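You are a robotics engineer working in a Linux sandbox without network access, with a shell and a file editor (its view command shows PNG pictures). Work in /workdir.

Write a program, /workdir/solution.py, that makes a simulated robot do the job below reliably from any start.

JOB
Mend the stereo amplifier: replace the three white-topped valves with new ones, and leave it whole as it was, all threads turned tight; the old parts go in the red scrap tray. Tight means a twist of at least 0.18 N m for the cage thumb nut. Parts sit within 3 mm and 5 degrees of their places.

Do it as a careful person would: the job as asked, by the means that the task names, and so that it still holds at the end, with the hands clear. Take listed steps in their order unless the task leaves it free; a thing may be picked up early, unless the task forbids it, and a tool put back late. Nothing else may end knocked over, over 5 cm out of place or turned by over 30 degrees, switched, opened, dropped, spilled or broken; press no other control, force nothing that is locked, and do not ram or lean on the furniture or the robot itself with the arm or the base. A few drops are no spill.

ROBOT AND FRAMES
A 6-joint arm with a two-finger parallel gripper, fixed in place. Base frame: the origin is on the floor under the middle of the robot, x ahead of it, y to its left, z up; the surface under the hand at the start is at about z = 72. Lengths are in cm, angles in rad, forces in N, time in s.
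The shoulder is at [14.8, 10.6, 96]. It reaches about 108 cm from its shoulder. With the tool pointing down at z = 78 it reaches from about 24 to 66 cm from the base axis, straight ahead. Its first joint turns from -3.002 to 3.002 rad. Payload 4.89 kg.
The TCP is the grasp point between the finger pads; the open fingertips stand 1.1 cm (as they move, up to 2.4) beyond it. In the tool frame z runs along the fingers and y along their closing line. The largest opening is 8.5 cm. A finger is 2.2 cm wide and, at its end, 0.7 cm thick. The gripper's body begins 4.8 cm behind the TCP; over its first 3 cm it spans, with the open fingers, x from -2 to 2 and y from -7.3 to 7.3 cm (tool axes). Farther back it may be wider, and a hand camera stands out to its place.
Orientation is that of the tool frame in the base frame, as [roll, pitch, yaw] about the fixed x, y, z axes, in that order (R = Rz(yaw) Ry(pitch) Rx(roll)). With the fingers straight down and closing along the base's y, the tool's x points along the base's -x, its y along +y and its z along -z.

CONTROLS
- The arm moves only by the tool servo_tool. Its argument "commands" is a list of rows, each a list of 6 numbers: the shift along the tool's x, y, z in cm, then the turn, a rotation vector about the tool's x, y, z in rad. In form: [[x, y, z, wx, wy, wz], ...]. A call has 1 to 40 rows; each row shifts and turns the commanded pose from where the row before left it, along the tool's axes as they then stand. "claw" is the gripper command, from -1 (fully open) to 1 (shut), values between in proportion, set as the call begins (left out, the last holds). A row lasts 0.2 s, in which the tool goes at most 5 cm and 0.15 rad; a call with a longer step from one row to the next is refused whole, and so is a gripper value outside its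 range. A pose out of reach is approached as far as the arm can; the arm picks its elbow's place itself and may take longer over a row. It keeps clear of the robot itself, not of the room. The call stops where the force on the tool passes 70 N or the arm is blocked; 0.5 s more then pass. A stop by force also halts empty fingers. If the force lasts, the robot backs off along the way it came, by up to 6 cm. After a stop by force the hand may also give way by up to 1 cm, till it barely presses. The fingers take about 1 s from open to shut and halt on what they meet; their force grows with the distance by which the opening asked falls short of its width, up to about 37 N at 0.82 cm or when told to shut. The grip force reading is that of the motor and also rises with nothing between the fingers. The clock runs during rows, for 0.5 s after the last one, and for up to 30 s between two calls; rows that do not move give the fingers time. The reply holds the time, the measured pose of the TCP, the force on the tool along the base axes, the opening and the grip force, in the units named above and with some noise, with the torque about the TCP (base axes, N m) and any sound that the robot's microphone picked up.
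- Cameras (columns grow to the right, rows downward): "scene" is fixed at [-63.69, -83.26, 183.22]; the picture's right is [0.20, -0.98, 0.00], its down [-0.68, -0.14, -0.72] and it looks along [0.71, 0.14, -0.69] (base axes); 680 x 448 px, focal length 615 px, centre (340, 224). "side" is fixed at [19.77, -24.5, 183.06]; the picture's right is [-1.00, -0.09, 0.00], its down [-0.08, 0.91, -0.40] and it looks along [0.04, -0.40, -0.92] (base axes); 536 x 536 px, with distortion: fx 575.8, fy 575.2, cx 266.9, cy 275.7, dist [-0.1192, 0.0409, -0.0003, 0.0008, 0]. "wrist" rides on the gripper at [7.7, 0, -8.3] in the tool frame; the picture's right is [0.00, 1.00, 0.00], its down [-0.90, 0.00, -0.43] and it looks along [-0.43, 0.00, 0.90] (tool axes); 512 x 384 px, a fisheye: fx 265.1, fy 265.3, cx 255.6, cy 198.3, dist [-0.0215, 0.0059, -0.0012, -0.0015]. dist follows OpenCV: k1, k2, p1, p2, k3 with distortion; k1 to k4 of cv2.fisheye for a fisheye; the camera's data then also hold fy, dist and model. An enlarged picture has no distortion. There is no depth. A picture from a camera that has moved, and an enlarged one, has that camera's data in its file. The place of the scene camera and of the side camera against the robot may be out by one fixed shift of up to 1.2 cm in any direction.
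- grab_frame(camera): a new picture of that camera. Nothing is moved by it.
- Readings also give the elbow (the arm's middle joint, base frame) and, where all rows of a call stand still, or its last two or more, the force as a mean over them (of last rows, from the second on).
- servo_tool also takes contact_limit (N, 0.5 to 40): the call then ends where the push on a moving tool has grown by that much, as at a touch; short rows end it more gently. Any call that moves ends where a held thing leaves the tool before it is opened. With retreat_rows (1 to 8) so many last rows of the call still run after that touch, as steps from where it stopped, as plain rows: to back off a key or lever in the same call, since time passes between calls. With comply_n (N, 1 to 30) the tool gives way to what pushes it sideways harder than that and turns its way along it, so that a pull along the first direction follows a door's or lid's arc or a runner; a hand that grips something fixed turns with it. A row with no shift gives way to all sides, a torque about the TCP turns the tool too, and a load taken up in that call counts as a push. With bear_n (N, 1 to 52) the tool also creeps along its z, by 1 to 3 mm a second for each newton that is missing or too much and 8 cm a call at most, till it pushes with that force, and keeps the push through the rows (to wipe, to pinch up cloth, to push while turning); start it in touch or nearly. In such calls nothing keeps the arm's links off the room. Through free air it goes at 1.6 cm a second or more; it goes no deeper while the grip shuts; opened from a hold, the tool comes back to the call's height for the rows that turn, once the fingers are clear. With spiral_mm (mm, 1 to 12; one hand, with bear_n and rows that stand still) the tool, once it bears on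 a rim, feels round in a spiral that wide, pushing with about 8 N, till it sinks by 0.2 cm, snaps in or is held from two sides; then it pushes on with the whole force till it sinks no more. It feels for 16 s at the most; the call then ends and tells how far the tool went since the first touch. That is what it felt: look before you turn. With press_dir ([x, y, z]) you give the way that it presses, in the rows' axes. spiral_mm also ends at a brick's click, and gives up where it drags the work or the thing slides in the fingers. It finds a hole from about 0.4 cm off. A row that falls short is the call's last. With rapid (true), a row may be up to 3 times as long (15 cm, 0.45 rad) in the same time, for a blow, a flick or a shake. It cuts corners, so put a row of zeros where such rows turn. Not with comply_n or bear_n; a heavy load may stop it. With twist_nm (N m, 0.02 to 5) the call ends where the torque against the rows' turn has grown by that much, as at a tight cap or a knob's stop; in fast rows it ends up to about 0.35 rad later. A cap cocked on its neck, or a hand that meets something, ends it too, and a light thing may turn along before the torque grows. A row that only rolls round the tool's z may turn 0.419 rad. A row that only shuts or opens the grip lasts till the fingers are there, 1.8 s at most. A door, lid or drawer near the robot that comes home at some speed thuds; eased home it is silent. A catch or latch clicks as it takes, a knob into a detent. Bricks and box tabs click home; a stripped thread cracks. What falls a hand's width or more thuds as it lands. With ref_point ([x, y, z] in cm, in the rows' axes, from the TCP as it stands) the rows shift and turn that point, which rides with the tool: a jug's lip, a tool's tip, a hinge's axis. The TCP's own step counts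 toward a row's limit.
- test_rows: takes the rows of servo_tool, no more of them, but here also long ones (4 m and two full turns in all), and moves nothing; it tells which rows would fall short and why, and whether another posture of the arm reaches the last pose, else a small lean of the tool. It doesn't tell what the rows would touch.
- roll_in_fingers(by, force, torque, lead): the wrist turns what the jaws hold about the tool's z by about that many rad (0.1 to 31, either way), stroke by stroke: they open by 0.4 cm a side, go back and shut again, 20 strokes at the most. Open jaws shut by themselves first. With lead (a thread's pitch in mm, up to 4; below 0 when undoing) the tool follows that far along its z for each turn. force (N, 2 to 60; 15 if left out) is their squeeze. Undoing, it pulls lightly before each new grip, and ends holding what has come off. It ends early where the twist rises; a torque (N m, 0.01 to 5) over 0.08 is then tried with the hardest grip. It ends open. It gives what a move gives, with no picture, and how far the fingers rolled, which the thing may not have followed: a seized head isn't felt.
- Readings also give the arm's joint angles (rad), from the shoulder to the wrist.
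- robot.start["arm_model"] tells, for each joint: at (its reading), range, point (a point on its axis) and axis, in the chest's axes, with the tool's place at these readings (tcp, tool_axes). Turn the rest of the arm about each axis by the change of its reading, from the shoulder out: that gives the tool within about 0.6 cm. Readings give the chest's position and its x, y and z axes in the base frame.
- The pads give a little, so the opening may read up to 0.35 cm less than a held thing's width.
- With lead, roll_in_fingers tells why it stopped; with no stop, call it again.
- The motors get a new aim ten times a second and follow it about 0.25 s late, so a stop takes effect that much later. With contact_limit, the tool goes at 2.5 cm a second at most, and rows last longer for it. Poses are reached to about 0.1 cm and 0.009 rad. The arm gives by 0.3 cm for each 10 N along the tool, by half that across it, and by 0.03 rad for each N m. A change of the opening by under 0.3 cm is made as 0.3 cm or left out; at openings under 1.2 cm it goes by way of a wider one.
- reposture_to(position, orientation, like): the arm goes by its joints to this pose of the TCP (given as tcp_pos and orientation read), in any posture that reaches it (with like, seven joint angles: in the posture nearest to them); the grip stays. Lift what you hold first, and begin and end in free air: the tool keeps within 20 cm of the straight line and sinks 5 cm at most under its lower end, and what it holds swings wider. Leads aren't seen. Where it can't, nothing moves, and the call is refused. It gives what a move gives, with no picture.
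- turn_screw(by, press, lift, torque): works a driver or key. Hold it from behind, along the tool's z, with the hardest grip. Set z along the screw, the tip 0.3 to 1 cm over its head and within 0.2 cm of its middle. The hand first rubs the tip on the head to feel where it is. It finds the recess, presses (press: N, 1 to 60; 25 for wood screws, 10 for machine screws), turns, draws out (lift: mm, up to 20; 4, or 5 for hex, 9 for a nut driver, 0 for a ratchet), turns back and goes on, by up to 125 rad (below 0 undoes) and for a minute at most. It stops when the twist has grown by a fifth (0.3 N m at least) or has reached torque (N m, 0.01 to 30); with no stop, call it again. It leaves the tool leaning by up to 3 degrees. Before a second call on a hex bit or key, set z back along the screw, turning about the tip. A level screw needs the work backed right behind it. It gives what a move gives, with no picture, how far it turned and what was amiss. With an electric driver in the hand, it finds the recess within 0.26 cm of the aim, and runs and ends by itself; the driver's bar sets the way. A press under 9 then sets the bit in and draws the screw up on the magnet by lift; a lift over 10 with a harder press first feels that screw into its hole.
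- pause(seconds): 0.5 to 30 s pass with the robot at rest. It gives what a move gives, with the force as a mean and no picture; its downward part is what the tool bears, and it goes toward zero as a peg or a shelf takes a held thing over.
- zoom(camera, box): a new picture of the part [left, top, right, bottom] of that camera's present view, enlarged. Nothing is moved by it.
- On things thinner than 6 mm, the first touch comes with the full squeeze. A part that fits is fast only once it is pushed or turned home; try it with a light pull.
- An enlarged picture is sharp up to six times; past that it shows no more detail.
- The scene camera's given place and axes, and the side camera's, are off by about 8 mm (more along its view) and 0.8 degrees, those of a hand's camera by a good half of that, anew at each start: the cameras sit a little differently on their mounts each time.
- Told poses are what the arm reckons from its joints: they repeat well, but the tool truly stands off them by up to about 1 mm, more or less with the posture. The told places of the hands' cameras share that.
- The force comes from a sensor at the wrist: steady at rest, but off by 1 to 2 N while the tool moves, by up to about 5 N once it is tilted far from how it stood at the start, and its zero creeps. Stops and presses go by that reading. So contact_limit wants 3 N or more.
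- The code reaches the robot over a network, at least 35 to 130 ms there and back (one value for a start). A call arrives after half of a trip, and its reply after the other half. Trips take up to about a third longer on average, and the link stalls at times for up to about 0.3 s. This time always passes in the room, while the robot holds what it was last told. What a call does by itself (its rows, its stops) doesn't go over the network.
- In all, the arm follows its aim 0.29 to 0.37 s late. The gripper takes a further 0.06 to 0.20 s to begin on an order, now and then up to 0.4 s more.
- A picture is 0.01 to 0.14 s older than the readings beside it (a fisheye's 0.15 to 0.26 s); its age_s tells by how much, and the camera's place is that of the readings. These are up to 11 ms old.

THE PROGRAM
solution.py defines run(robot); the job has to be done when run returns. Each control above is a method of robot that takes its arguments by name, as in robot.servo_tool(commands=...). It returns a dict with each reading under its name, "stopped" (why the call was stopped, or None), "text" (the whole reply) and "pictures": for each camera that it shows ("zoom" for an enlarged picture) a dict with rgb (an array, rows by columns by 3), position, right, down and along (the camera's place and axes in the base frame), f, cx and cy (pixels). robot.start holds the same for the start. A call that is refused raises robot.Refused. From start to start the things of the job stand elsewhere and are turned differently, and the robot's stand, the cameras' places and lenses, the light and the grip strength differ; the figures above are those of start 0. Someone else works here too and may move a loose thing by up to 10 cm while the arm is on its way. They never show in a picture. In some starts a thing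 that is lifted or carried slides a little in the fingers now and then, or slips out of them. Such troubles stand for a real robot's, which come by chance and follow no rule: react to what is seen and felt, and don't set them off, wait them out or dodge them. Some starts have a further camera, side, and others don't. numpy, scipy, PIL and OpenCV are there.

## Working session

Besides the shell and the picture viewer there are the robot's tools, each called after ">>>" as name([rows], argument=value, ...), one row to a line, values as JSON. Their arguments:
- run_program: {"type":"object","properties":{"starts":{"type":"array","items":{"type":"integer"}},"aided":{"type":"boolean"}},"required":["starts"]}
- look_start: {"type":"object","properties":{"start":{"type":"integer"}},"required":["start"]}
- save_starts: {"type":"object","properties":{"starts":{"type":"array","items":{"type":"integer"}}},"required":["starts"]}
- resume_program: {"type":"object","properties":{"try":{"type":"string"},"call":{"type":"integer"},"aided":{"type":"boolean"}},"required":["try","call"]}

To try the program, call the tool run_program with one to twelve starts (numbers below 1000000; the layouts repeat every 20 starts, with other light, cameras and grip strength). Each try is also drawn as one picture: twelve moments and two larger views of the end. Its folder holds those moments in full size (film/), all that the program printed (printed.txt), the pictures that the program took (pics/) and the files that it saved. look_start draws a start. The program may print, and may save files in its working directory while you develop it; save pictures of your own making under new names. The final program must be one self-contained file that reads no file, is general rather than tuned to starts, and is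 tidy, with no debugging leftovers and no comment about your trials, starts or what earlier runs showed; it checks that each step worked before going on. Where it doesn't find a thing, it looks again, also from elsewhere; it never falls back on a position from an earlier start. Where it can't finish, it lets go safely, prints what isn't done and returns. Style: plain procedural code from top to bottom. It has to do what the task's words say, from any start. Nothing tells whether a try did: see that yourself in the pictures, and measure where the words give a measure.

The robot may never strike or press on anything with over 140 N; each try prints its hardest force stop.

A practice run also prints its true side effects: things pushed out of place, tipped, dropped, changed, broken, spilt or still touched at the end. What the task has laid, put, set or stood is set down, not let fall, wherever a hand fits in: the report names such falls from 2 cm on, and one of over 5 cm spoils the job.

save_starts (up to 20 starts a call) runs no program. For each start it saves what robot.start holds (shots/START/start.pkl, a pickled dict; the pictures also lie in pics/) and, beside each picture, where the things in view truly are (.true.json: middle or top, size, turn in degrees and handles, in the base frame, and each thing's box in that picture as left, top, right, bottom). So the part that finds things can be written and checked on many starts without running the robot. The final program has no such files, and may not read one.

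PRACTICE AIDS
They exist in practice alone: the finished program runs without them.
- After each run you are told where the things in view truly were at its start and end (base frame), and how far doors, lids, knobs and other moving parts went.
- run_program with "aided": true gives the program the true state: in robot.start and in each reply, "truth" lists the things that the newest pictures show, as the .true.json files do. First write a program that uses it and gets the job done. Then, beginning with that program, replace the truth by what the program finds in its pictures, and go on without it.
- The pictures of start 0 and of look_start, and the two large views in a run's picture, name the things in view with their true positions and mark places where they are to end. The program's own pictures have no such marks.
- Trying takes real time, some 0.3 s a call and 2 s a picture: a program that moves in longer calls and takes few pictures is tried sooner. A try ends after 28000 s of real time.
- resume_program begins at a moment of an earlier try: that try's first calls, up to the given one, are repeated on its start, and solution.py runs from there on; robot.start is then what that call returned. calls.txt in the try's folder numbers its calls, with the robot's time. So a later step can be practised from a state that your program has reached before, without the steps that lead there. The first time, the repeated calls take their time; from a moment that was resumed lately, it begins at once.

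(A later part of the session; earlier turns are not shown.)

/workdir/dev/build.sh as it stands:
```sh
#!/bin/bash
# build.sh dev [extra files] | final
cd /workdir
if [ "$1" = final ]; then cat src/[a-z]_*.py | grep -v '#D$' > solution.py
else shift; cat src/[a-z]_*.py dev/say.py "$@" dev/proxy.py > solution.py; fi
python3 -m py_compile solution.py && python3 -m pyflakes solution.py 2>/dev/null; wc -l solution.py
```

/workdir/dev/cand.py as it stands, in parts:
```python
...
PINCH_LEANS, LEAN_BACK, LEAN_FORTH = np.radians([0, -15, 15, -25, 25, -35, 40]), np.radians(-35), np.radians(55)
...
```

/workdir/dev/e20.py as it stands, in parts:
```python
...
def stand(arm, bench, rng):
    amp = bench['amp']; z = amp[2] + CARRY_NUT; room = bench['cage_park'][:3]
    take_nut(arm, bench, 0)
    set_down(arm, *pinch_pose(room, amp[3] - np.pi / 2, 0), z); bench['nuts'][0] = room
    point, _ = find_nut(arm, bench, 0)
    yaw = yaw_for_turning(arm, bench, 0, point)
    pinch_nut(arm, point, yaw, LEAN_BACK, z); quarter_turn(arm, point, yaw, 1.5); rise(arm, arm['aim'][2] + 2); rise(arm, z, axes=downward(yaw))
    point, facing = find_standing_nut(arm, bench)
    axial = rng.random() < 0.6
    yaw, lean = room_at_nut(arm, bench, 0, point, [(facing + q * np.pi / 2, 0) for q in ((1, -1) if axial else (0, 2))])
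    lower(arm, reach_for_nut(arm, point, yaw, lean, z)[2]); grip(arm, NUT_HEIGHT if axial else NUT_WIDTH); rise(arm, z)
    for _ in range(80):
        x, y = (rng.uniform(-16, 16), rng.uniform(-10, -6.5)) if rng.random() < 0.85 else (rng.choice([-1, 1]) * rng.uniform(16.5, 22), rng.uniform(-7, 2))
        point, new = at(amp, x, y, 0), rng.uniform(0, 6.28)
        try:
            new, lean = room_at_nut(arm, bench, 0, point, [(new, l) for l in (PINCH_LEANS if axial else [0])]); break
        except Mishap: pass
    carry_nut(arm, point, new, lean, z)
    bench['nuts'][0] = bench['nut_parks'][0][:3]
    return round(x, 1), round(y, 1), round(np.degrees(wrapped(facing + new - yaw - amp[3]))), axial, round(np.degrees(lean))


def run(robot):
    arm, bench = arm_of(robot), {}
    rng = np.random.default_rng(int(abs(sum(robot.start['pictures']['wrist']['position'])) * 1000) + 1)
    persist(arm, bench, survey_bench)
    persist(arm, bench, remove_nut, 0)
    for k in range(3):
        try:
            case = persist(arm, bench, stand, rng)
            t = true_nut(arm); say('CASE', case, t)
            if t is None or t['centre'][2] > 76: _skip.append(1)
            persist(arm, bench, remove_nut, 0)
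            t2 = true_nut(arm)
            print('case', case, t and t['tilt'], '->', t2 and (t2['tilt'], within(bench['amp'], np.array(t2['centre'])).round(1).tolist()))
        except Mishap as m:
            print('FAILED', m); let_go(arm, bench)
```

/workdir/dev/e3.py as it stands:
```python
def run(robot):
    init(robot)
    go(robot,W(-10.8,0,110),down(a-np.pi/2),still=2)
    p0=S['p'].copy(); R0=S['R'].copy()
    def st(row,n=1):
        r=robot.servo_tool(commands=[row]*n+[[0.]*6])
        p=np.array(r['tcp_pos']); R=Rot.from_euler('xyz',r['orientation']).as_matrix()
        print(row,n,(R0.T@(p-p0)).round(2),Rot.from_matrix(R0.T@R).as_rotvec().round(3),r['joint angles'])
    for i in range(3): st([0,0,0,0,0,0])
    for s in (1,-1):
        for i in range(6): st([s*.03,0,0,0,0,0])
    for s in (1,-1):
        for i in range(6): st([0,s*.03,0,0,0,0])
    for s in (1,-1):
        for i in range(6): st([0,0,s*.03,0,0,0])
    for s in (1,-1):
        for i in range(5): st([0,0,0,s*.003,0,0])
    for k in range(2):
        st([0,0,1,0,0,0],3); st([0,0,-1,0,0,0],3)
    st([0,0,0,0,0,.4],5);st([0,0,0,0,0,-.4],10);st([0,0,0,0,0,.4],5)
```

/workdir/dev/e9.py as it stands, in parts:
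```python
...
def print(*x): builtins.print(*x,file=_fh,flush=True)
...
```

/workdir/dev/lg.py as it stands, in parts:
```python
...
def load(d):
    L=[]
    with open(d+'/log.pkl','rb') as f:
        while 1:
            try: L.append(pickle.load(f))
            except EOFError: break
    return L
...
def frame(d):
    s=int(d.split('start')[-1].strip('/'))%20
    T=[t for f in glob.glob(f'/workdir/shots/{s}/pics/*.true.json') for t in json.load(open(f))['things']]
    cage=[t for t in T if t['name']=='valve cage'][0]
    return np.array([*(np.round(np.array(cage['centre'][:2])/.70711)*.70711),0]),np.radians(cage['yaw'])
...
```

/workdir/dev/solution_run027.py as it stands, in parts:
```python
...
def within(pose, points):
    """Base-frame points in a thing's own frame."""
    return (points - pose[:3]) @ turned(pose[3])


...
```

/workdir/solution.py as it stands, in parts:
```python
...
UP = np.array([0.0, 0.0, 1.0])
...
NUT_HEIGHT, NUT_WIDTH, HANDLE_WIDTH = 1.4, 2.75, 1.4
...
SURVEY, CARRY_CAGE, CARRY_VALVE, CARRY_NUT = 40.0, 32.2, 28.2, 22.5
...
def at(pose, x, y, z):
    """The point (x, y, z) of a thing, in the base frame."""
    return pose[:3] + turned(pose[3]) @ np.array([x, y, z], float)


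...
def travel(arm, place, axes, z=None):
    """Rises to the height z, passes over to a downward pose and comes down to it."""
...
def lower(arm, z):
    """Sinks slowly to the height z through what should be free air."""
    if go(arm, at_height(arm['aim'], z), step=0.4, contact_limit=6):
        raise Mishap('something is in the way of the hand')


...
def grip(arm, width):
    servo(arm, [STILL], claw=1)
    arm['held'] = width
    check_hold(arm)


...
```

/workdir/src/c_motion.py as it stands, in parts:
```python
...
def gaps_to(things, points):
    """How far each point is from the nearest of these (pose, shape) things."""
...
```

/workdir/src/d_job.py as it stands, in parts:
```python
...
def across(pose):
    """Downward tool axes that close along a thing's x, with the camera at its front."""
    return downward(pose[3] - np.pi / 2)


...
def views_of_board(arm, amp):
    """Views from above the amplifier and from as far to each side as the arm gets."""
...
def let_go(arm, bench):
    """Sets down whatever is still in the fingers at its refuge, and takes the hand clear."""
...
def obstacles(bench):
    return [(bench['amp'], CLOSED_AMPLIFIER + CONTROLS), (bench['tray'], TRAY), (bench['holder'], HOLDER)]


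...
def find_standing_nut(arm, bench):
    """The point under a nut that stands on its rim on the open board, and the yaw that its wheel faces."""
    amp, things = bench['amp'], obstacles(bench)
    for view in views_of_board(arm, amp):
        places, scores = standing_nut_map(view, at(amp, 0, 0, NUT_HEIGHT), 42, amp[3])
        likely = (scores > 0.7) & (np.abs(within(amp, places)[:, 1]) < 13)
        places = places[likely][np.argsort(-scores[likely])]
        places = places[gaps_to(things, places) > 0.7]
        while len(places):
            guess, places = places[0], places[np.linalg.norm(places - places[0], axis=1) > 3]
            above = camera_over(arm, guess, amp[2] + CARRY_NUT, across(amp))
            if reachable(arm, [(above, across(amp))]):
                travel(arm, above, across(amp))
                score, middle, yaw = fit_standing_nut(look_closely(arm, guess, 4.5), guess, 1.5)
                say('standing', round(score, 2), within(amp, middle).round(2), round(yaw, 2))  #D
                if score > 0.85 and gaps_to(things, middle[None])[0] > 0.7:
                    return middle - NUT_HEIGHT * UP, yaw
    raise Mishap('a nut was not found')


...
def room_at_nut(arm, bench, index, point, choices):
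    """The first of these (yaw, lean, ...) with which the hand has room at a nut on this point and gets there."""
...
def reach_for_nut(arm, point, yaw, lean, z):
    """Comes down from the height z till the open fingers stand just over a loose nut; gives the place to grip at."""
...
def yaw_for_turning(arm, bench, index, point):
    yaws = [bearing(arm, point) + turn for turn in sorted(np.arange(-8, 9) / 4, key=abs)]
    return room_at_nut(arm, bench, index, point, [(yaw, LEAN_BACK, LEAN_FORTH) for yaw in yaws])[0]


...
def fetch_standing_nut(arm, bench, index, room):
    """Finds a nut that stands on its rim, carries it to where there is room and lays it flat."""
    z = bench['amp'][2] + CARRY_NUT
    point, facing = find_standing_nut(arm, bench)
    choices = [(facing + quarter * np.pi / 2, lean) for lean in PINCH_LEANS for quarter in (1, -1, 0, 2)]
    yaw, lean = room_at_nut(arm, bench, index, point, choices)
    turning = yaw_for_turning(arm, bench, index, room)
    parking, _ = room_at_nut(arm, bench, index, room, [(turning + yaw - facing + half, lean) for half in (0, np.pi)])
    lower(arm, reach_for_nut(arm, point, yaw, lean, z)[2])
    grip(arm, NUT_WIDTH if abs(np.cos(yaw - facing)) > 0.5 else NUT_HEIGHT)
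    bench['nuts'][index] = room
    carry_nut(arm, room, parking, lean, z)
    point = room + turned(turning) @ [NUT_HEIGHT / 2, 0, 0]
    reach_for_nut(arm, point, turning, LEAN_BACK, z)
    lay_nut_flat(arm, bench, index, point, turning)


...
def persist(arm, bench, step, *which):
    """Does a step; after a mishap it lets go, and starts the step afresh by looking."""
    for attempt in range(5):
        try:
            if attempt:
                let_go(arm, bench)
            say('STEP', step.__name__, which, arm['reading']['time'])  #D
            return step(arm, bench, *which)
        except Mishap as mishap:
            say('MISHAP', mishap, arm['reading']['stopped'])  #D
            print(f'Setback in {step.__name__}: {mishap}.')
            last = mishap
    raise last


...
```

```bash
cd /workdir; python3 - <<'E'
p='src/d_job.py'; s=open(p).read()
def rep(a,b):
    global s
    assert s.count(a)==1,(s.count(a),a)
    s=s.replace(a,b)
rep("if score > 0.85 and gaps_to","if score > 0.72 and gaps_to")
rep('''    choices = [(facing + quarter * np.pi / 2, lean) for lean in PINCH_LEANS for quarter in (1, -1, 0, 2)]
    yaw, lean = room_at_nut(arm, bench, index, point, choices)
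    turning = yaw_for_turning(arm, bench, index, room)
    parking, _ = room_at_nut(arm, bench, index, room, [(turning + yaw - facing + half, lean) for half in (0, np.pi)])
    lower(arm, reach_for_nut(arm, point, yaw, lean, z)[2])
    grip(arm, NUT_WIDTH if abs(np.cos(yaw - facing)) > 0.5 else NUT_HEIGHT)
''','''    choices = [(facing + quarters * np.pi / 2 + skew, lean)
               for skew in (0, 0.3, -0.3) for lean in PINCH_LEANS for quarters in (1, -1, 0, 2)]
    yaw, lean = room_at_nut(arm, bench, index, point, choices)
    quarters, turning = round((yaw - facing) / (np.pi / 2)), yaw_for_turning(arm, bench, index, room)
    choices = [(turning + (quarters + more) * np.pi / 2, lean) for more in (0, 2)]
    parking, _ = room_at_nut(arm, bench, index, room, choices)
    lower(arm, reach_for_nut(arm, point, yaw, lean, z)[2])
    grip(arm, NUT_HEIGHT if quarters % 2 else NUT_WIDTH)
''')
open(p,'w').write(s)
p='dev/e20.py'; s=open(p).read()
rep('''    for k in range(3):
''','''    for k in range(2):
''')
rep('''        except Mishap as m:
            print('FAILED', m); let_go(arm, bench)''','''        except Mishap as m:
            print('FAILED', m); let_go(arm, bench); break''')
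rep("rng.uniform(-10, -6.5)) if rng.random() < 0.85","rng.uniform(-9, -6.5)) if rng.random() < 0.7")
rep("rng.uniform(16.5, 22)","rng.uniform(16.3, 19)")
rep("        point, new = at(amp, x, y, 0), rng.uniform(0, 6.28)\n","        point, new = at(amp, x, y, 0), rng.uniform(0, 6.28)\n        if gaps_to(obstacles(bench), (point + 1.4 * UP)[None])[0] < 1.7: continue\n")
rep("+ 1)\n    persist","+ 7)\n    persist")
open(p,'w').write(s)
E
dev/build.sh dev dev/e20.py
```

```text
1443 solution.py
```

>>> run_program(starts=[42,44,47,48,51,53,56,59], aided=true)

```text
start 42: the program ran to its end; ended at 653 s after 394 calls; force stops 0; side effects: none; picture: runs/030_start42/film.png
truly, at the start (base frame, cm): valve cage middle [26.2, -64.3, 86.4], turned -135.0 degrees; mirror-topped valve middle [58.7, -48.1, 79.6], turned -135.0 degrees; mirror-topped valve middle [54.8, -52.0, 79.6], turned -135.0 degrees; mirror-topped valve middle [24.5, -66.0, 84.4], turned -135.0 degrees; mirror-topped valve middle [50.9, -55.9, 79.6], turned -135.0 degrees; cage thumb nut middle [33.8, -56.7, 90.6], turned -135.0 degrees; cage thumb nut middle [18.5, -72.0, 90.6], turned -135.0 degrees; white-topped valve middle [31.1, -59.5, 84.4], turned -135.0 degrees; white-topped valve middle [27.8, -62.7, 84.4], turned -135.0 degrees; white-topped valve middle [21.3, -69.2, 84.4], turned -135.0 degrees; scrap top [13.1, -93.7, 75.2], turned -135.0 degrees
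truly, at the end (base frame, cm): valve cage middle [26.2, -64.3, 86.4], turned -135.0 degrees; mirror-topped valve middle [58.7, -48.1, 79.6], turned -135.0 degrees; mirror-topped valve middle [54.8, -52.0, 79.6], turned -135.0 degrees; mirror-topped valve middle [24.6, -66.0, 84.4], turned -135.0 degrees; mirror-topped valve middle [50.9, -55.9, 79.6], turned -135.0 degrees; cage thumb nut middle [23.1, -53.3, 75.5], turned -150.0 degrees; cage thumb nut middle [18.5, -72.0, 90.6], turned -135.0 degrees; white-topped valve middle [31.1, -59.5, 84.4], turned -135.0 degrees; white-topped valve middle [27.8, -62.7, 84.4], turned -135.0 degrees; white-topped valve middle [21.3, -69.2, 84.4], turned -135.0 degrees; scrap top [13.1, -93.7, 75.2], turned -135.0 degrees; stereo amplifier middle [28.7, -66.8, 83.1], turned -135.0 degrees; beige repair board middle [28.3, -66.5, 74.0], turned -135.0 degrees
case (np.float64(18.0), -7.0, -90, True, 0) 90 -> (0, [-5.5, -10.0, 0.7])
case (np.float64(-18.3), -5.0, -118, False, 0) 90 -> (0, [-5.6, -10.1, 0.7])

start 44: the program ran to its end; ended at 683 s after 391 calls; force stops 0; side effects: none; picture: runs/030_start44/film.png
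truly, at the start (base frame, cm): valve cage middle [33.2, -57.3, 86.4], turned -135.0 degrees; mirror-topped valve middle [65.8, -41.0, 79.6], turned -135.0 degrees; mirror-topped valve middle [61.9, -44.9, 79.6], turned -135.0 degrees; mirror-topped valve middle [31.6, -58.9, 84.4], turned -135.0 degrees; mirror-topped valve middle [58.0, -48.8, 79.6], turned -135.0 degrees; cage thumb nut middle [40.9, -49.6, 90.6], turned -135.0 degrees; cage thumb nut middle [25.6, -64.9, 90.6], turned -135.0 degrees; white-topped valve middle [38.1, -52.4, 84.4], turned -135.0 degrees; white-topped valve middle [34.9, -55.6, 84.4], turned -135.0 degrees; white-topped valve middle [28.4, -62.1, 84.4], turned -135.0 degrees; scrap top [20.2, -86.6, 75.2], turned -135.0 degrees
truly, at the end (base frame, cm): valve cage middle [33.2, -57.3, 86.4], turned -135.0 degrees; mirror-topped valve middle [65.8, -41.0, 79.6], turned -135.0 degrees; mirror-topped valve middle [61.9, -44.9, 79.6], turned -135.0 degrees; mirror-topped valve middle [31.6, -58.9, 84.4], turned -135.0 degrees; mirror-topped valve middle [58.0, -48.8, 79.6], turned -135.0 degrees; cage thumb nut middle [30.1, -46.2, 75.5], turned -111.0 degrees; cage thumb nut middle [25.6, -64.9, 90.6], turned -135.0 degrees; white-topped valve middle [38.1, -52.4, 84.4], turned -135.0 degrees; white-topped valve middle [34.9, -55.6, 84.4], turned -135.0 degrees; white-topped valve middle [28.4, -62.1, 84.4], turned -135.0 degrees; scrap top [20.2, -86.6, 75.2], turned -135.0 degrees; stereo amplifier middle [35.7, -59.7, 83.1], turned -135.0 degrees; beige repair board middle [35.4, -59.4, 74.0], turned -135.0 degrees
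case (np.float64(-18.9), -1.9, -161, False, 0) 90 -> (0, [-5.5, -10.0, 0.7])
case (np.float64(18.9), -0.4, 77, True, 40) 90 -> (0, [-5.6, -10.0, 0.7])

start 47: the program ran to its end; ended at 714 s after 412 calls; force stops 0; side effects: none; picture: runs/030_start47/film.png
truly, at the start (base frame, cm): valve cage middle [33.2, -57.3, 86.4], turned -135.0 degrees; mirror-topped valve middle [65.8, -41.0, 79.6], turned -135.0 degrees; mirror-topped valve middle [61.9, -44.9, 79.6], turned -135.0 degrees; mirror-topped valve middle [31.6, -58.9, 84.4], turned -135.0 degrees; mirror-topped valve middle [58.0, -48.8, 79.6], turned -135.0 degrees; cage thumb nut middle [40.9, -49.6, 90.6], turned -135.0 degrees; cage thumb nut middle [25.6, -64.9, 90.6], turned -135.0 degrees; white-topped valve middle [38.1, -52.4, 84.4], turned -135.0 degrees; white-topped valve middle [34.9, -55.6, 84.4], turned -135.0 degrees; white-topped valve middle [28.4, -62.1, 84.4], turned -135.0 degrees; scrap top [20.2, -86.6, 75.2], turned -135.0 degrees
truly, at the end (base frame, cm): valve cage middle [33.2, -57.3, 86.4], turned -135.0 degrees; mirror-topped valve middle [65.8, -41.0, 79.6], turned -135.0 degrees; mirror-topped valve middle [61.9, -44.9, 79.6], turned -135.0 degrees; mirror-topped valve middle [31.6, -58.9, 84.4], turned -135.0 degrees; mirror-topped valve middle [58.0, -48.8, 79.6], turned -135.0 degrees; cage thumb nut middle [30.1, -46.4, 75.5], turned -116.0 degrees; cage thumb nut middle [25.6, -64.9, 90.6], turned -135.0 degrees; white-topped valve middle [38.1, -52.4, 84.4], turned -135.0 degrees; white-topped valve middle [34.9, -55.6, 84.4], turned -135.0 degrees; white-topped valve middle [28.4, -62.2, 84.4], turned -135.0 degrees; scrap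 top [20.2, -86.6, 75.2], turned -135.0 degrees; stereo amplifier middle [35.7, -59.7, 83.1], turned -135.0 degrees; beige repair board middle [35.4, -59.4, 74.0], turned -135.0 degrees
Setback in remove_nut: a nut has moved.
case (10.1, -8.5, -31, True, 40) 90 -> (0, [-5.5, -10.0, 0.7])
case (10.9, -8.0, -158, True, -15) 90 -> (0, [-5.5, -10.0, 0.7])

start 48: the program ran to its end; ended at 765 s after 965 calls; force stops 0; side effects: none; picture: runs/030_start48/film.png
truly, at the start (base frame, cm): valve cage middle [36.8, -60.8, 86.4], turned -135.0 degrees; mirror-topped valve middle [69.3, -44.5, 79.6], turned -135.0 degrees; mirror-topped valve middle [65.4, -48.4, 79.6], turned -135.0 degrees; mirror-topped valve middle [35.2, -62.4, 84.4], turned -135.0 degrees; mirror-topped valve middle [61.5, -52.3, 79.6], turned -135.0 degrees; cage thumb nut middle [44.4, -53.2, 90.6], turned -135.0 degrees; cage thumb nut middle [29.1, -68.4, 90.6], turned -135.0 degrees; white-topped valve middle [41.7, -55.9, 84.4], turned -135.0 degrees; white-topped valve middle [38.4, -59.2, 84.4], turned -135.0 degrees; white-topped valve middle [31.9, -65.7, 84.4], turned -135.0 degrees; scrap top [23.7, -90.2, 75.2], turned -135.0 degrees
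truly, at the end (base frame, cm): valve cage middle [36.8, -60.8, 86.4], turned -135.0 degrees; mirror-topped valve middle [69.3, -44.5, 79.6], turned -135.0 degrees; mirror-topped valve middle [65.4, -48.4, 79.6], turned -135.0 degrees; mirror-topped valve middle [35.2, -62.4, 84.4], turned -135.0 degrees; mirror-topped valve middle [61.5, -52.3, 79.6], turned -135.0 degrees; cage thumb nut middle [55.1, -36.4, 76.2], turned 65.0 degrees; cage thumb nut middle [29.1, -68.4, 90.6], turned -135.0 degrees; white-topped valve middle [41.7, -55.9, 84.4], turned -135.0 degrees; white-topped valve middle [38.4, -59.2, 84.4], turned -135.0 degrees; white-topped valve middle [31.9, -65.7, 84.4], turned -135.0 degrees; scrap top [23.7, -90.2, 75.2], turned -135.0 degrees; stereo amplifier middle [39.3, -63.3, 83.1], turned -135.0 degrees; beige repair board middle [38.9, -62.9, 74.0], turned -135.0 degrees; leaflet middle [62.6, -81.5, 85.3], turned -140.0 degrees; red scrap tray middle [23.7, -90.2, 76.5], turned -135.0 degrees
case (np.float64(18.5), -6.4, 23, False, 0) 90 -> (0, [-5.4, -10.0, 0.7])
Setback in stand: a part slipped out of the fingers.
Setback in stand: a place is out of reach.
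Setback in stand: a place is out of reach.
Setback in stand: a place is out of reach.
Setback in stand: a place is out of reach.
FAILED a place is out of reach

start 51: the program ran to its end; ended at 862 s after 493 calls; force stops 0; side effects: none; picture: runs/030_start51/film.png
truly, at the start (base frame, cm): valve cage middle [26.2, -50.2, 86.4], turned -135.0 degrees; mirror-topped valve middle [58.7, -33.9, 79.6], turned -135.0 degrees; mirror-topped valve middle [54.8, -37.8, 79.6], turned -135.0 degrees; mirror-topped valve middle [24.5, -51.8, 84.4], turned -135.0 degrees; mirror-topped valve middle [50.9, -41.7, 79.6], turned -135.0 degrees; cage thumb nut middle [33.8, -42.6, 90.6], turned -135.0 degrees; cage thumb nut middle [18.5, -57.8, 90.6], turned -135.0 degrees; white-topped valve middle [31.1, -45.3, 84.4], turned -135.0 degrees; white-topped valve middle [27.8, -48.6, 84.4], turned -135.0 degrees; white-topped valve middle [21.3, -55.1, 84.4], turned -135.0 degrees; scrap top [13.1, -79.5, 75.2], turned -135.0 degrees; blue lead plug middle [71.9, -22.8, 72.7], turned 137.0 degrees
truly, at the end (base frame, cm): valve cage middle [26.2, -50.2, 86.4], turned -135.0 degrees; mirror-topped valve middle [58.7, -33.9, 79.6], turned -135.0 degrees; mirror-topped valve middle [54.8, -37.8, 79.6], turned -135.0 degrees; mirror-topped valve middle [24.5, -51.8, 84.4], turned -135.0 degrees; mirror-topped valve middle [50.9, -41.7, 79.6], turned -135.0 degrees; cage thumb nut middle [23.0, -39.3, 75.5], turned -25.0 degrees; cage thumb nut middle [18.5, -57.8, 90.6], turned -135.0 degrees; white-topped valve middle [31.0, -45.3, 84.4], turned -135.0 degrees; white-topped valve middle [27.8, -48.6, 84.4], turned -135.0 degrees; white-topped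 valve middle [21.3, -55.1, 84.4], turned -135.0 degrees; scrap top [13.1, -79.5, 75.2], turned -135.0 degrees; stereo amplifier middle [28.6, -52.7, 83.1], turned -135.0 degrees; beige repair board middle [28.3, -52.3, 74.0], turned -135.0 degrees
Setback in stand: a part slipped out of the fingers.
case (9.5, -8.6, 140, True, -15) 90 -> (0, [-5.5, -9.8, 0.7])
Setback in remove_nut: a nut has moved.
case (-4.6, -7.2, -166, True, -15) 90 -> (0, [-5.6, -9.9, 0.7])

start 53: the program ran to its end; ended at 670 s after 402 calls; force stops 0; side effects: none; picture: runs/030_start53/film.png
truly, at the start (base frame, cm): valve cage middle [19.1, -57.3, 86.4], turned -135.0 degrees; mirror-topped valve middle [51.6, -41.0, 79.6], turned -135.0 degrees; mirror-topped valve middle [47.7, -44.9, 79.6], turned -135.0 degrees; mirror-topped valve middle [17.5, -58.9, 84.4], turned -135.0 degrees; mirror-topped valve middle [43.9, -48.8, 79.6], turned -135.0 degrees; cage thumb nut middle [26.7, -49.6, 90.6], turned -135.0 degrees; cage thumb nut middle [11.5, -64.9, 90.6], turned -135.0 degrees; white-topped valve middle [24.0, -52.4, 84.4], turned -135.0 degrees; white-topped valve middle [20.7, -55.6, 84.4], turned -135.0 degrees; white-topped valve middle [14.2, -62.2, 84.4], turned -135.0 degrees; scrap top [6.0, -86.6, 75.2], turned -135.0 degrees; stereo amplifier middle [21.6, -59.7, 83.1], turned -135.0 degrees
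truly, at the end (base frame, cm): valve cage middle [19.1, -57.3, 86.4], turned -135.0 degrees; mirror-topped valve middle [51.6, -41.0, 79.6], turned -135.0 degrees; mirror-topped valve middle [47.7, -44.9, 79.6], turned -135.0 degrees; mirror-topped valve middle [17.5, -58.9, 84.4], turned -135.0 degrees; mirror-topped valve middle [43.9, -48.8, 79.6], turned -135.0 degrees; cage thumb nut middle [15.9, -46.4, 75.5], turned -142.0 degrees; cage thumb nut middle [11.5, -64.9, 90.6], turned -135.0 degrees; white-topped valve middle [24.0, -52.4, 84.4], turned -135.0 degrees; white-topped valve middle [20.7, -55.6, 84.4], turned -135.0 degrees; white-topped valve middle [14.2, -62.2, 84.4], turned -135.0 degrees; scrap top [6.0, -86.6, 75.2], turned -135.0 degrees; stereo amplifier middle [21.6, -59.7, 83.1], turned -135.0 degrees; beige repair board middle [21.2, -59.4, 74.0], turned -135.0 degrees
case (-14.1, -8.1, -170, True, -15) 90 -> (0, [-5.3, -10.1, 0.7])
case (np.float64(-17.3), 0.3, 81, True, -15) 90 -> (0, [-5.3, -9.9, 0.7])

start 56: the program ran to its end; ended at 535 s after 823 calls; force stops 0; side effects: none; picture: runs/030_start56/film.png
truly, at the start (base frame, cm): valve cage middle [26.2, -64.3, 86.4], turned -135.0 degrees; mirror-topped valve middle [58.7, -48.1, 79.6], turned -135.0 degrees; mirror-topped valve middle [54.8, -52.0, 79.6], turned -135.0 degrees; mirror-topped valve middle [24.5, -66.0, 84.4], turned -135.0 degrees; mirror-topped valve middle [50.9, -55.9, 79.6], turned -135.0 degrees; cage thumb nut middle [33.8, -56.7, 90.6], turned -135.0 degrees; cage thumb nut middle [18.5, -72.0, 90.6], turned -135.0 degrees; white-topped valve middle [31.1, -59.5, 84.4], turned -135.0 degrees; white-topped valve middle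 [27.8, -62.7, 84.4], turned -135.0 degrees; white-topped valve middle [21.3, -69.2, 84.4], turned -135.0 degrees; scrap top [13.1, -93.7, 75.2], turned -135.0 degrees
truly, at the end (base frame, cm): valve cage middle [26.2, -64.3, 86.4], turned -135.0 degrees; mirror-topped valve middle [58.7, -48.1, 79.6], turned -135.0 degrees; mirror-topped valve middle [54.8, -52.0, 79.6], turned -135.0 degrees; mirror-topped valve middle [24.5, -66.0, 84.4], turned -135.0 degrees; mirror-topped valve middle [50.9, -55.9, 79.6], turned -135.0 degrees; cage thumb nut middle [11.7, -77.0, 76.2], turned -13.0 degrees; cage thumb nut middle [18.5, -72.0, 90.6], turned -135.0 degrees; white-topped valve middle [31.1, -59.5, 84.4], turned -135.0 degrees; white-topped valve middle [27.8, -62.7, 84.4], turned -135.0 degrees; white-topped valve middle [21.3, -69.2, 84.4], turned -135.0 degrees; scrap top [13.1, -93.7, 75.2], turned -135.0 degrees; stereo amplifier middle [28.6, -66.8, 83.1], turned -135.0 degrees; beige repair board middle [28.3, -66.5, 74.0], turned -135.0 degrees; leaflet middle [51.8, -86.7, 85.3], turned -130.0 degrees; red scrap tray middle [13.1, -93.7, 76.5], turned -135.0 degrees
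Setback in stand: a part slipped out of the fingers.
Setback in stand: a place is out of reach.
Setback in stand: a place is out of reach.
Setback in stand: a place is out of reach.
Setback in stand: a place is out of reach.
FAILED a place is out of reach

start 59: the program ran to its end; ended at 702 s after 391 calls; force stops 0; side effects: none; picture: runs/030_start59/film.png
truly, at the start (base frame, cm): valve cage middle [26.2, -64.3, 86.4], turned -135.0 degrees; mirror-topped valve middle [58.7, -48.1, 79.6], turned -135.0 degrees; mirror-topped valve middle [54.8, -52.0, 79.6], turned -135.0 degrees; mirror-topped valve middle [24.5, -66.0, 84.4], turned -135.0 degrees; mirror-topped valve middle [50.9, -55.9, 79.6], turned -135.0 degrees; cage thumb nut middle [33.8, -56.7, 90.6], turned -135.0 degrees; cage thumb nut middle [18.5, -72.0, 90.6], turned -135.0 degrees; white-topped valve middle [31.0, -59.5, 84.4], turned -135.0 degrees; white-topped valve middle [27.8, -62.7, 84.4], turned -135.0 degrees; white-topped valve middle [21.3, -69.2, 84.4], turned -135.0 degrees; scrap top [13.1, -93.7, 75.2], turned -135.0 degrees; stereo amplifier middle [28.6, -66.8, 83.1], turned -135.0 degrees
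truly, at the end (base frame, cm): valve cage middle [26.2, -64.3, 86.4], turned -135.0 degrees; mirror-topped valve middle [58.7, -48.1, 79.6], turned -135.0 degrees; mirror-topped valve middle [54.8, -52.0, 79.6], turned -135.0 degrees; mirror-topped valve middle [24.5, -66.0, 84.4], turned -135.0 degrees; mirror-topped valve middle [50.9, -55.9, 79.6], turned -135.0 degrees; cage thumb nut middle [23.0, -53.5, 75.5], turned -90.0 degrees; cage thumb nut middle [18.5, -72.0, 90.6], turned -135.0 degrees; white-topped valve middle [31.0, -59.5, 84.4], turned -135.0 degrees; white-topped valve middle [27.8, -62.7, 84.4], turned -135.0 degrees; white-topped valve middle [21.3, -69.2, 84.4], turned -135.0 degrees; scrap top [13.1, -93.7, 75.2], turned -135.0 degrees; stereo amplifier middle [28.6, -66.8, 83.1], turned -135.0 degrees; beige repair board middle [28.3, -66.5, 74.0], turned -135.0 degrees
case (5.6, -8.0, 24, True, 40) 90 -> (0, [-5.4, -9.9, 0.7])
case (0.7, -8.9, -131, True, -25) 90 -> (0, [-5.4, -9.9, 0.7])
```

```bash
cd /workdir; cp dev/solution_run027.py solution.py; for s in 48 56 51; do echo "== $s"; grep -E "standing|MISHAP|room" runs/030_start$s/dbg.txt | cut -c1-90 | tail -14 | head -11; done; python3 - <<'E'
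import sys; sys.path.insert(0,'dev')
import pickle,numpy as np,cand as S
from lg import frame
def log(d):
    out=[]
    with open(d+'/log.pkl','rb') as f:
        while True:
            try: out.append(pickle.load(f))
            except EOFError: return out
for s in (48,56,51):
    d='runs/030_start%d'%s; L=log(d); C,a=frame(d); amp=np.r_[C[:2],74.8,a]; k=0
    for i,e in enumerate(L):
        t=e['text'] or ''
        if e['call']=='servo_tool' and ('out of reach' in t or 'left the tool' in t) and k<3:
            k+=1; print(s,i,S.within(amp,np.array(e['tcp_pos'])).round(1),np.round(e['orientation'],2),np.round(e['joint angles'],2),e['stack'][1:7],[l[:200] for l in t.split('\n') if 'out of reach' in l or 'left the' in l], 'prev w',L[i-1]['width'],L[i-1]['finger_force'])
E
```

```text
== 48
[186] standing 0.94 [18.46 -6.25  1.4 ] 4.4
[187] room -1.1 [0.]
[188] room 1.95 [-0.61  0.96]
[189] room 0.38 [0.]
[225] room -1.57 [0.]
[246] room -1.57 [0.]
[266] room 1.95 [-0.61  0.96]
[295] standing 0.97 [-29.41  -3.96   1.4 ] 2.72
[296] room -1.2 [0]
[303] MISHAP a part slipped out of the fingers stopped in row 5: the held thing left the t
[469] MISHAP a place is out of reach None
== 56
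[92] room -1.57 [0.]
[114] room 1.03 [-0.61  0.96]
[142] standing 0.96 [-28.51  -4.03   1.4 ] 1.78
[143] room -2.15 [0]
[151] room 0.43 [0]
[156] MISHAP a part slipped out of the fingers stopped in row 5: the held thing left the t
[325] MISHAP a place is out of reach None
[491] MISHAP a place is out of reach None
[657] MISHAP a place is out of reach None
[822] MISHAP a place is out of reach None
== 51
[298] room -1.57 [0.]
[320] room -1.57 [0.]
[342] room 2.24 [-0.61  0.96]
[371] standing 0.56 [-9.57 -5.05  1.4 ] 3.87
[374] standing 0.97 [-29.49  -4.2    1.4 ] 3.04
[375] room 0.68 [0]
[384] room -1.32 [-0.26]
[413] standing 0.88 [-4.43 -7.45  1.4 ] 1.05
[414] room -1.31 [-0.26]
[417] room 2.24 [-0.61  0.96]
[418] room -2.47 [-0.26]
48 302 [-29.4  -3.9  16. ] [-3.14  0.    2.72] [-0.87  0.39  0.    1.72  2.12  1.57 -0.45] ['<genexpr>:381', 'go:381', 'rise:408', 'stand:1384', 'persist:1316'] ['stopped in row 5: the held thing left the tool; the commanded pose is now the measured one'] prev w 2.72 35.6
48 468 [24.   2.9 38.9] [-3.14  0.    2.36] [-1.54  1.    0.    0.06  1.07  1.57 -0.76] ['<genexpr>:381', 'go:381', 'rise:408', 'travel:413', 'views_of_board:624', 'find_standing_nut:776'] ['out of reach, approached as far as the arm can: row 2 (row 2: joint 3 at its end (1 is at the shoulder); short by 1.1 cm and 0.0 rad)'] prev w None None
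48 633 [24.   2.9 38.9] [-3.14  0.    2.36] [-1.54  1.01  0.    0.05  1.06  1.57 -0.76] ['<genexpr>:381', 'go:381', 'rise:408', 'travel:413', 'views_of_board:624', 'find_standing_nut:776'] ['out of reach, approached as far as the arm can: row 2 (row 2: joint 3 at its end (1 is at the shoulder); short by 1.0 cm and 0.0 rad)'] prev w None None
56 155 [19.  -1.2  6.4] [ 3.14  0.   -1.93] [-1.67  0.84  0.    1.23  2.07  1.57 -2.88] ['<genexpr>:381', 'go:381', 'travel:419', 'set_down:697', 'carry_nut:838', 'stand:1392'] ['stopped in row 5: the held thing left the tool; the commanded pose is now the measured one'] prev w 2.75 31.2
56 324 [24.   2.9 35.1] [-3.14  0.01  2.36] [-1.67  1.07  0.    0.04  1.11  1.57 -0.88] ['<genexpr>:381', 'go:381', 'rise:408', 'travel:413', 'views_of_board:624', 'find_standing_nut:776'] ['out of reach, approached as far as the arm can: row 1 (row 1: joint 3 at its end (1 is at the shoulder); short by 1.1 cm and 0.0 rad)'] prev w None None
56 490 [24.1  2.8 35. ] [-3.14  0.    2.36] [-1.67  1.06  0.    0.06  1.13  1.57 -0.88] ['<genexpr>:381', 'go:381', 'rise:408', 'travel:413', 'views_of_board:624', 'find_standing_nut:776'] ['out of reach, approached as far as the arm can: row 1 (row 1: joint 3 at its end (1 is at the shoulder); short by 1.1 cm and 0.0 rad)'] prev w None None
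51 107 [ -5.4 -10.1  22.4] [3.14 0.   2.36] [-1.48 -0.12  0.    2.13  2.01  1.57 -0.7 ] ['<genexpr>:381', 'go:381', 'rise:408', 'travel:413', 'set_down:697', 'stand:1377'] ['stopped in row 7: the held thing left the tool; the commanded pose is now the measured one'] prev w 2.69 42.5
```

```bash
cd /workdir; python3 - <<'E'
p='src/d_job.py'; s=open(p).read()
a='''    amp, things = bench['amp'], obstacles(bench)
    for view in views_of_board(arm, amp):
'''
assert s.count(a)==1
s=s.replace(a,'''    amp, things = bench['amp'], obstacles(bench)
    travel(arm, at(amp, 0, 2, CARRY_CAGE), across(amp))
    for view in views_of_board(arm, amp):
''')
open(p,'w').write(s)
E
dev/build.sh dev dev/e20.py
```

```text
1444 solution.py
```

>>> run_program(starts=[48,56], aided=true)

```text
start 48: the program ran to its end; ended at 1401 s after 1128 calls; force stops 0; side effects: none; picture: runs/031_start48/film.png
truly, at the start (base frame, cm): valve cage middle [36.8, -60.8, 86.4], turned -135.0 degrees; mirror-topped valve middle [69.3, -44.5, 79.6], turned -135.0 degrees; mirror-topped valve middle [65.4, -48.4, 79.6], turned -135.0 degrees; mirror-topped valve middle [35.2, -62.4, 84.4], turned -135.0 degrees; mirror-topped valve middle [61.5, -52.3, 79.6], turned -135.0 degrees; cage thumb nut middle [44.4, -53.2, 90.6], turned -135.0 degrees; cage thumb nut middle [29.1, -68.4, 90.6], turned -135.0 degrees; white-topped valve middle [41.7, -55.9, 84.4], turned -135.0 degrees; white-topped valve middle [38.4, -59.2, 84.4], turned -135.0 degrees; white-topped valve middle [31.9, -65.7, 84.4], turned -135.0 degrees; scrap top [23.7, -90.2, 75.2], turned -135.0 degrees
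truly, at the end (base frame, cm): valve cage middle [36.8, -60.8, 86.4], turned -135.0 degrees; mirror-topped valve middle [69.3, -44.5, 79.6], turned -135.0 degrees; mirror-topped valve middle [65.4, -48.4, 79.6], turned -135.0 degrees; mirror-topped valve middle [35.1, -62.4, 84.4], turned -135.0 degrees; mirror-topped valve middle [61.5, -52.3, 79.6], turned -135.0 degrees; cage thumb nut middle [33.4, -49.7, 75.5], turned 151.0 degrees; cage thumb nut middle [29.1, -68.4, 90.6], turned -135.0 degrees; white-topped valve middle [41.7, -55.9, 84.4], turned -135.0 degrees; white-topped valve middle [38.4, -59.2, 84.4], turned -135.0 degrees; white-topped valve middle [31.9, -65.7, 84.4], turned -135.0 degrees; scrap top [23.7, -90.2, 75.2], turned -135.0 degrees; stereo amplifier middle [39.2, -63.3, 83.1], turned -135.0 degrees; beige repair board middle [38.9, -62.9, 74.0], turned -135.0 degrees
case (np.float64(18.5), -6.4, 23, False, 0) 90 -> (0, [-5.4, -10.0, 0.7])
Setback in stand: a part slipped out of the fingers.
Setback in stand: a part slipped out of the fingers.
Setback in stand: a part slipped out of the fingers.
Setback in stand: a part slipped out of the fingers.
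case (-0.9, -7.1, 169, True, -15) 90 -> (0, [-5.5, -10.2, 0.7])

start 56: the program ran to its end; ended at 1309 s after 889 calls; force stops 0; side effects: none; picture: runs/031_start56/film.png
truly, at the start (base frame, cm): valve cage middle [26.2, -64.3, 86.4], turned -135.0 degrees; mirror-topped valve middle [58.7, -48.1, 79.6], turned -135.0 degrees; mirror-topped valve middle [54.8, -52.0, 79.6], turned -135.0 degrees; mirror-topped valve middle [24.5, -66.0, 84.4], turned -135.0 degrees; mirror-topped valve middle [50.9, -55.9, 79.6], turned -135.0 degrees; cage thumb nut middle [33.8, -56.7, 90.6], turned -135.0 degrees; cage thumb nut middle [18.5, -72.0, 90.6], turned -135.0 degrees; white-topped valve middle [31.1, -59.5, 84.4], turned -135.0 degrees; white-topped valve middle [27.8, -62.7, 84.4], turned -135.0 degrees; white-topped valve middle [21.3, -69.2, 84.4], turned -135.0 degrees; scrap top [13.1, -93.7, 75.2], turned -135.0 degrees
truly, at the end (base frame, cm): valve cage middle [26.2, -64.3, 86.4], turned -135.0 degrees; mirror-topped valve middle [58.7, -48.1, 79.6], turned -135.0 degrees; mirror-topped valve middle [54.8, -52.0, 79.6], turned -135.0 degrees; mirror-topped valve middle [24.5, -66.0, 84.4], turned -135.0 degrees; mirror-topped valve middle [50.9, -55.9, 79.6], turned -135.0 degrees; cage thumb nut middle [22.9, -53.4, 75.5], turned -61.0 degrees; cage thumb nut middle [18.5, -72.0, 90.6], turned -135.0 degrees; white-topped valve middle [31.1, -59.5, 84.4], turned -135.0 degrees; white-topped valve middle [27.8, -62.7, 84.4], turned -135.0 degrees; white-topped valve middle [21.3, -69.2, 84.4], turned -135.0 degrees; scrap top [13.1, -93.7, 75.2], turned -135.0 degrees; stereo amplifier middle [28.7, -66.8, 83.1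], turned -135.0 degrees; beige repair board middle [28.3, -66.5, 74.0], turned -135.0 degrees
Setback in stand: a nut has moved.
Setback in stand: a part slipped out of the fingers.
Setback in stand: a part slipped out of the fingers.
Setback in stand: a part slipped out of the fingers.
case (4.5, -7.7, 145, True, -25) 90 -> (0, [-5.6, -10.0, 0.7])
Setback in remove_nut: a part slipped out of the fingers.
case (np.float64(-18.9), -6.7, -94, False, 0) 90 -> (0, [-5.6, -10.1, 0.7])
```

```bash
cd /workdir; sed -i 's/for attempt in range(5):/for attempt in range(8):/' src/d_job.py; dev/build.sh final; cp solution.py dev/solution_run032.py; grep -nE "say\(|DBG|pickle|#D|open\(" solution.py; awk 'length>120' solution.py; diff dev/solution_run027.py solution.py | grep -c '^[<>]'; sed -n '/^def find_nut/,/^# -* nuts on their studs/p' solution.py
```

```text
1318 solution.py
182
def find_nut(arm, bench, index):
    """The point that a loose nut lies flat on, or None, and whether it lies upside down."""
    nuts = bench['nuts']
    for guess in nut_guesses(arm, bench, index):
        view = look_closely(arm, guess, 3.5)
        score, top = find_rings(view, OVERTURNED_RINGS, guess, 1.5)
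        overturned = find_rings(view, BOSS_RINGS, top, 0.1)[0] > 0.25
        if not overturned or score < 0.6:
            score, top = find_rings(view, NUT_RINGS, guess, 1.5)
        if score > 0.58 and can_lie_at(bench, top):
            if np.linalg.norm(top - NUT_HEIGHT * UP - nuts[1 - index]) < 1.5:
                nuts[1 - index] = nuts[index]
            nuts[index] = top - NUT_HEIGHT * UP
            return nuts[index], overturned
    return None, False


def find_standing_nut(arm, bench):
    """The point under a nut that stands on its rim on the open board, and the yaw that its wheel faces."""
    amp, things = bench['amp'], obstacles(bench)
    travel(arm, at(amp, 0, 2, CARRY_CAGE), across(amp))
    for view in views_of_board(arm, amp):
        places, scores = standing_nut_map(view, at(amp, 0, 0, NUT_HEIGHT), 42, amp[3])
        likely = (scores > 0.7) & (np.abs(within(amp, places)[:, 1]) < 13)
        places = places[likely][np.argsort(-scores[likely])]
        places = places[gaps_to(things, places) > 0.7]
        while len(places):
            guess, places = places[0], places[np.linalg.norm(places - places[0], axis=1) > 3]
            above = camera_over(arm, guess, amp[2] + CARRY_NUT, across(amp))
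            if reachable(arm, [(above, across(amp))]):
                travel(arm, above, across(amp))
                score, middle, yaw = fit_standing_nut(look_closely(arm, guess, 4.5), guess, 1.5)
                if score > 0.72 and gaps_to(things, middle[None])[0] > 0.7:
                    return middle - NUT_HEIGHT * UP, yaw
    raise Mishap('a nut was not found')


def pinch_pose(point, yaw, lean):
    """The pose in which leaning fingers flank a nut that lies on this point, their tips just clear."""
    axes = leaning(yaw, lean)
    return point + (0.2 + 1.05 * np.cos(lean) + 1.1 * abs(np.sin(lean))) * UP - 1.25 * axes[:, 2], axes


def room_at_nut(arm, bench, index, point, choices):
    """The first of these (yaw, lean, ...) with which the hand has room at a nut on this point and gets there."""
    amp, things = bench['amp'], obstacles(bench) + [(np.r_[bench['nuts'][1 - index], 0], NUT)]
    for yaw, *leans in choices:
        poses = [pinch_pose(point, yaw, lean) for lean in leans]
        above = [(at_height(poses[0][0], amp[2] + CARRY_NUT), axes) for axes in (downward(yaw), poses[0][1])]
        if min(clearance(*pose, things) for pose in poses) > 0.2 and reachable(arm, above + poses + above[:1]):
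            return yaw, leans[0]
    raise Mishap('there is no room for the hand at a nut')


def reach_for_nut(arm, point, yaw, lean, z):
    """Comes down from the height z till the open fingers stand just over a loose nut; gives the place to grip at."""
    place, axes = pinch_pose(point, yaw, lean)
    set_jaws(arm, NUT_WIDTH + 1.5)
    travel(arm, at_height(place, z), downward(yaw))
    go(arm, place + 13 * UP, axes)
    lower(arm, place[2] + 3.4)
    return place


def pinch_nut(arm, point, yaw, lean, z):
    """Grips a nut that lies flat, after one more look from close by."""
    place = reach_for_nut(arm, point, yaw, lean, z)
    top = rings_seen(arm, BORE_RINGS, point + NUT_HEIGHT * UP, 1, 0.7)
    if top is None:
        raise Mishap('a nut has moved')
    bring_over(arm, (point - place) @ leaning(yaw, lean), top)
    lower(arm, place[2])
    grip(arm, NUT_WIDTH)


def carry_nut(arm, point, yaw, lean, z):
    """Carries the held nut at the height z, with the hand upright, and sets it down on a point as it was taken."""
    place, axes = pinch_pose(point, yaw, lean)
    rise(arm, z)
    go(arm, arm['aim'], levelled(arm['aim_axes']))
    travel(arm, at_height(place, z), downward(yaw))
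    set_down(arm, place, axes, z)
    go(arm, arm['aim'], downward(yaw))


def yaw_for_turning(arm, bench, index, point):
    yaws = [bearing(arm, point) + turn for turn in sorted(np.arange(-8, 9) / 4, key=abs)]
    return room_at_nut(arm, bench, index, point, [(yaw, LEAN_BACK, LEAN_FORTH) for yaw in yaws])[0]


def quarter_turn(arm, point, yaw, gap):
    """Swings the held nut about the closing line, from the backward to the forward lean, and sets it down."""
    place, axes = pinch_pose(point, yaw, LEAN_FORTH)
    rise(arm, arm['aim'][2] + 1.5)
    go(arm, place + 1.5 * UP, axes)
    feel_down(arm, place[2] - 0.5)
    set_jaws(arm, NUT_WIDTH + gap)


def lay_nut_flat(arm, bench, index, point, yaw):
    """Lays down a nut that stands on its rim just behind this point, under the open fingers."""
    lower(arm, pinch_pose(point, yaw, LEAN_BACK)[0][2])
    grip(arm, NUT_WIDTH)
    quarter_turn(arm, point, yaw, 1.5)
    bench['nuts'][index] = point
    rise(arm, arm['aim'][2] + 2)
    rise(arm, bench['amp'][2] + CARRY_NUT, axes=downward(yaw))


def turn_nut_over(arm, bench, index, point):
    """Gives a nut two quarter turns; in between it stands on its rim."""
    yaw = yaw_for_turning(arm, bench, index, point)
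    pinch_nut(arm, point, yaw, LEAN_BACK, bench['amp'][2] + CARRY_NUT)
    quarter_turn(arm, point, yaw, 0.5)
    point = point + turned(yaw) @ [1.7, 0, 0]
    place, axes = pinch_pose(point, yaw, LEAN_BACK)
    rise(arm, arm['aim'][2] + 0.7)
    go(arm, place + 0.7 * UP, axes)
    lay_nut_flat(arm, bench, index, point, yaw)


def fetch_standing_nut(arm, bench, index, room):
    """Finds a nut that stands on its rim, carries it to where there is room and lays it flat."""
    z = bench['amp'][2] + CARRY_NUT
    point, facing = find_standing_nut(arm, bench)
    choices = [(facing + quarters * np.pi / 2 + skew, lean)
               for skew in (0, 0.3, -0.3) for lean in PINCH_LEANS for quarters in (1, -1, 0, 2)]
    yaw, lean = room_at_nut(arm, bench, index, point, choices)
    quarters, turning = round((yaw - facing) / (np.pi / 2)), yaw_for_turning(arm, bench, index, room)
    choices = [(turning + (quarters + more) * np.pi / 2, lean) for more in (0, 2)]
    parking, _ = room_at_nut(arm, bench, index, room, choices)
    lower(arm, reach_for_nut(arm, point, yaw, lean, z)[2])
    grip(arm, NUT_HEIGHT if quarters % 2 else NUT_WIDTH)
    bench['nuts'][index] = room
    carry_nut(arm, room, parking, lean, z)
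    point = room + turned(turning) @ [NUT_HEIGHT / 2, 0, 0]
    reach_for_nut(arm, point, turning, LEAN_BACK, z)
    lay_nut_flat(arm, bench, index, point, turning)


def take_nut(arm, bench, index):
    """Picks a loose nut up; one that is cramped or not the right way up is first put right where there is room."""
    amp, z, room = bench['amp'], bench['amp'][2] + CARRY_NUT, bench['cage_park'][:3]
    choices = [(amp[3] - np.pi / 2 + turn, lean) for lean in PINCH_LEANS
               for turn in sorted(np.arange(-12, 13) / 4, key=abs)]
    for _ in range(4):
        point, overturned = find_nut(arm, bench, index)
        if point is None:
            fetch_standing_nut(arm, bench, index, room)
        elif overturned and np.linalg.norm(point - room) < 4:
            turn_nut_over(arm, bench, index, point)
        else:
            yaw, lean = room_at_nut(arm, bench, index, point, choices)
            pinch_nut(arm, point, yaw, lean, z)
            if not overturned and not lean:
                return
            bench['nuts'][index] = room
            carry_nut(arm, room, yaw, lean, z)
    raise Mishap('a nut cannot be put the right way up')


# ---------------------------------------------------------------- nuts on their studs
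```

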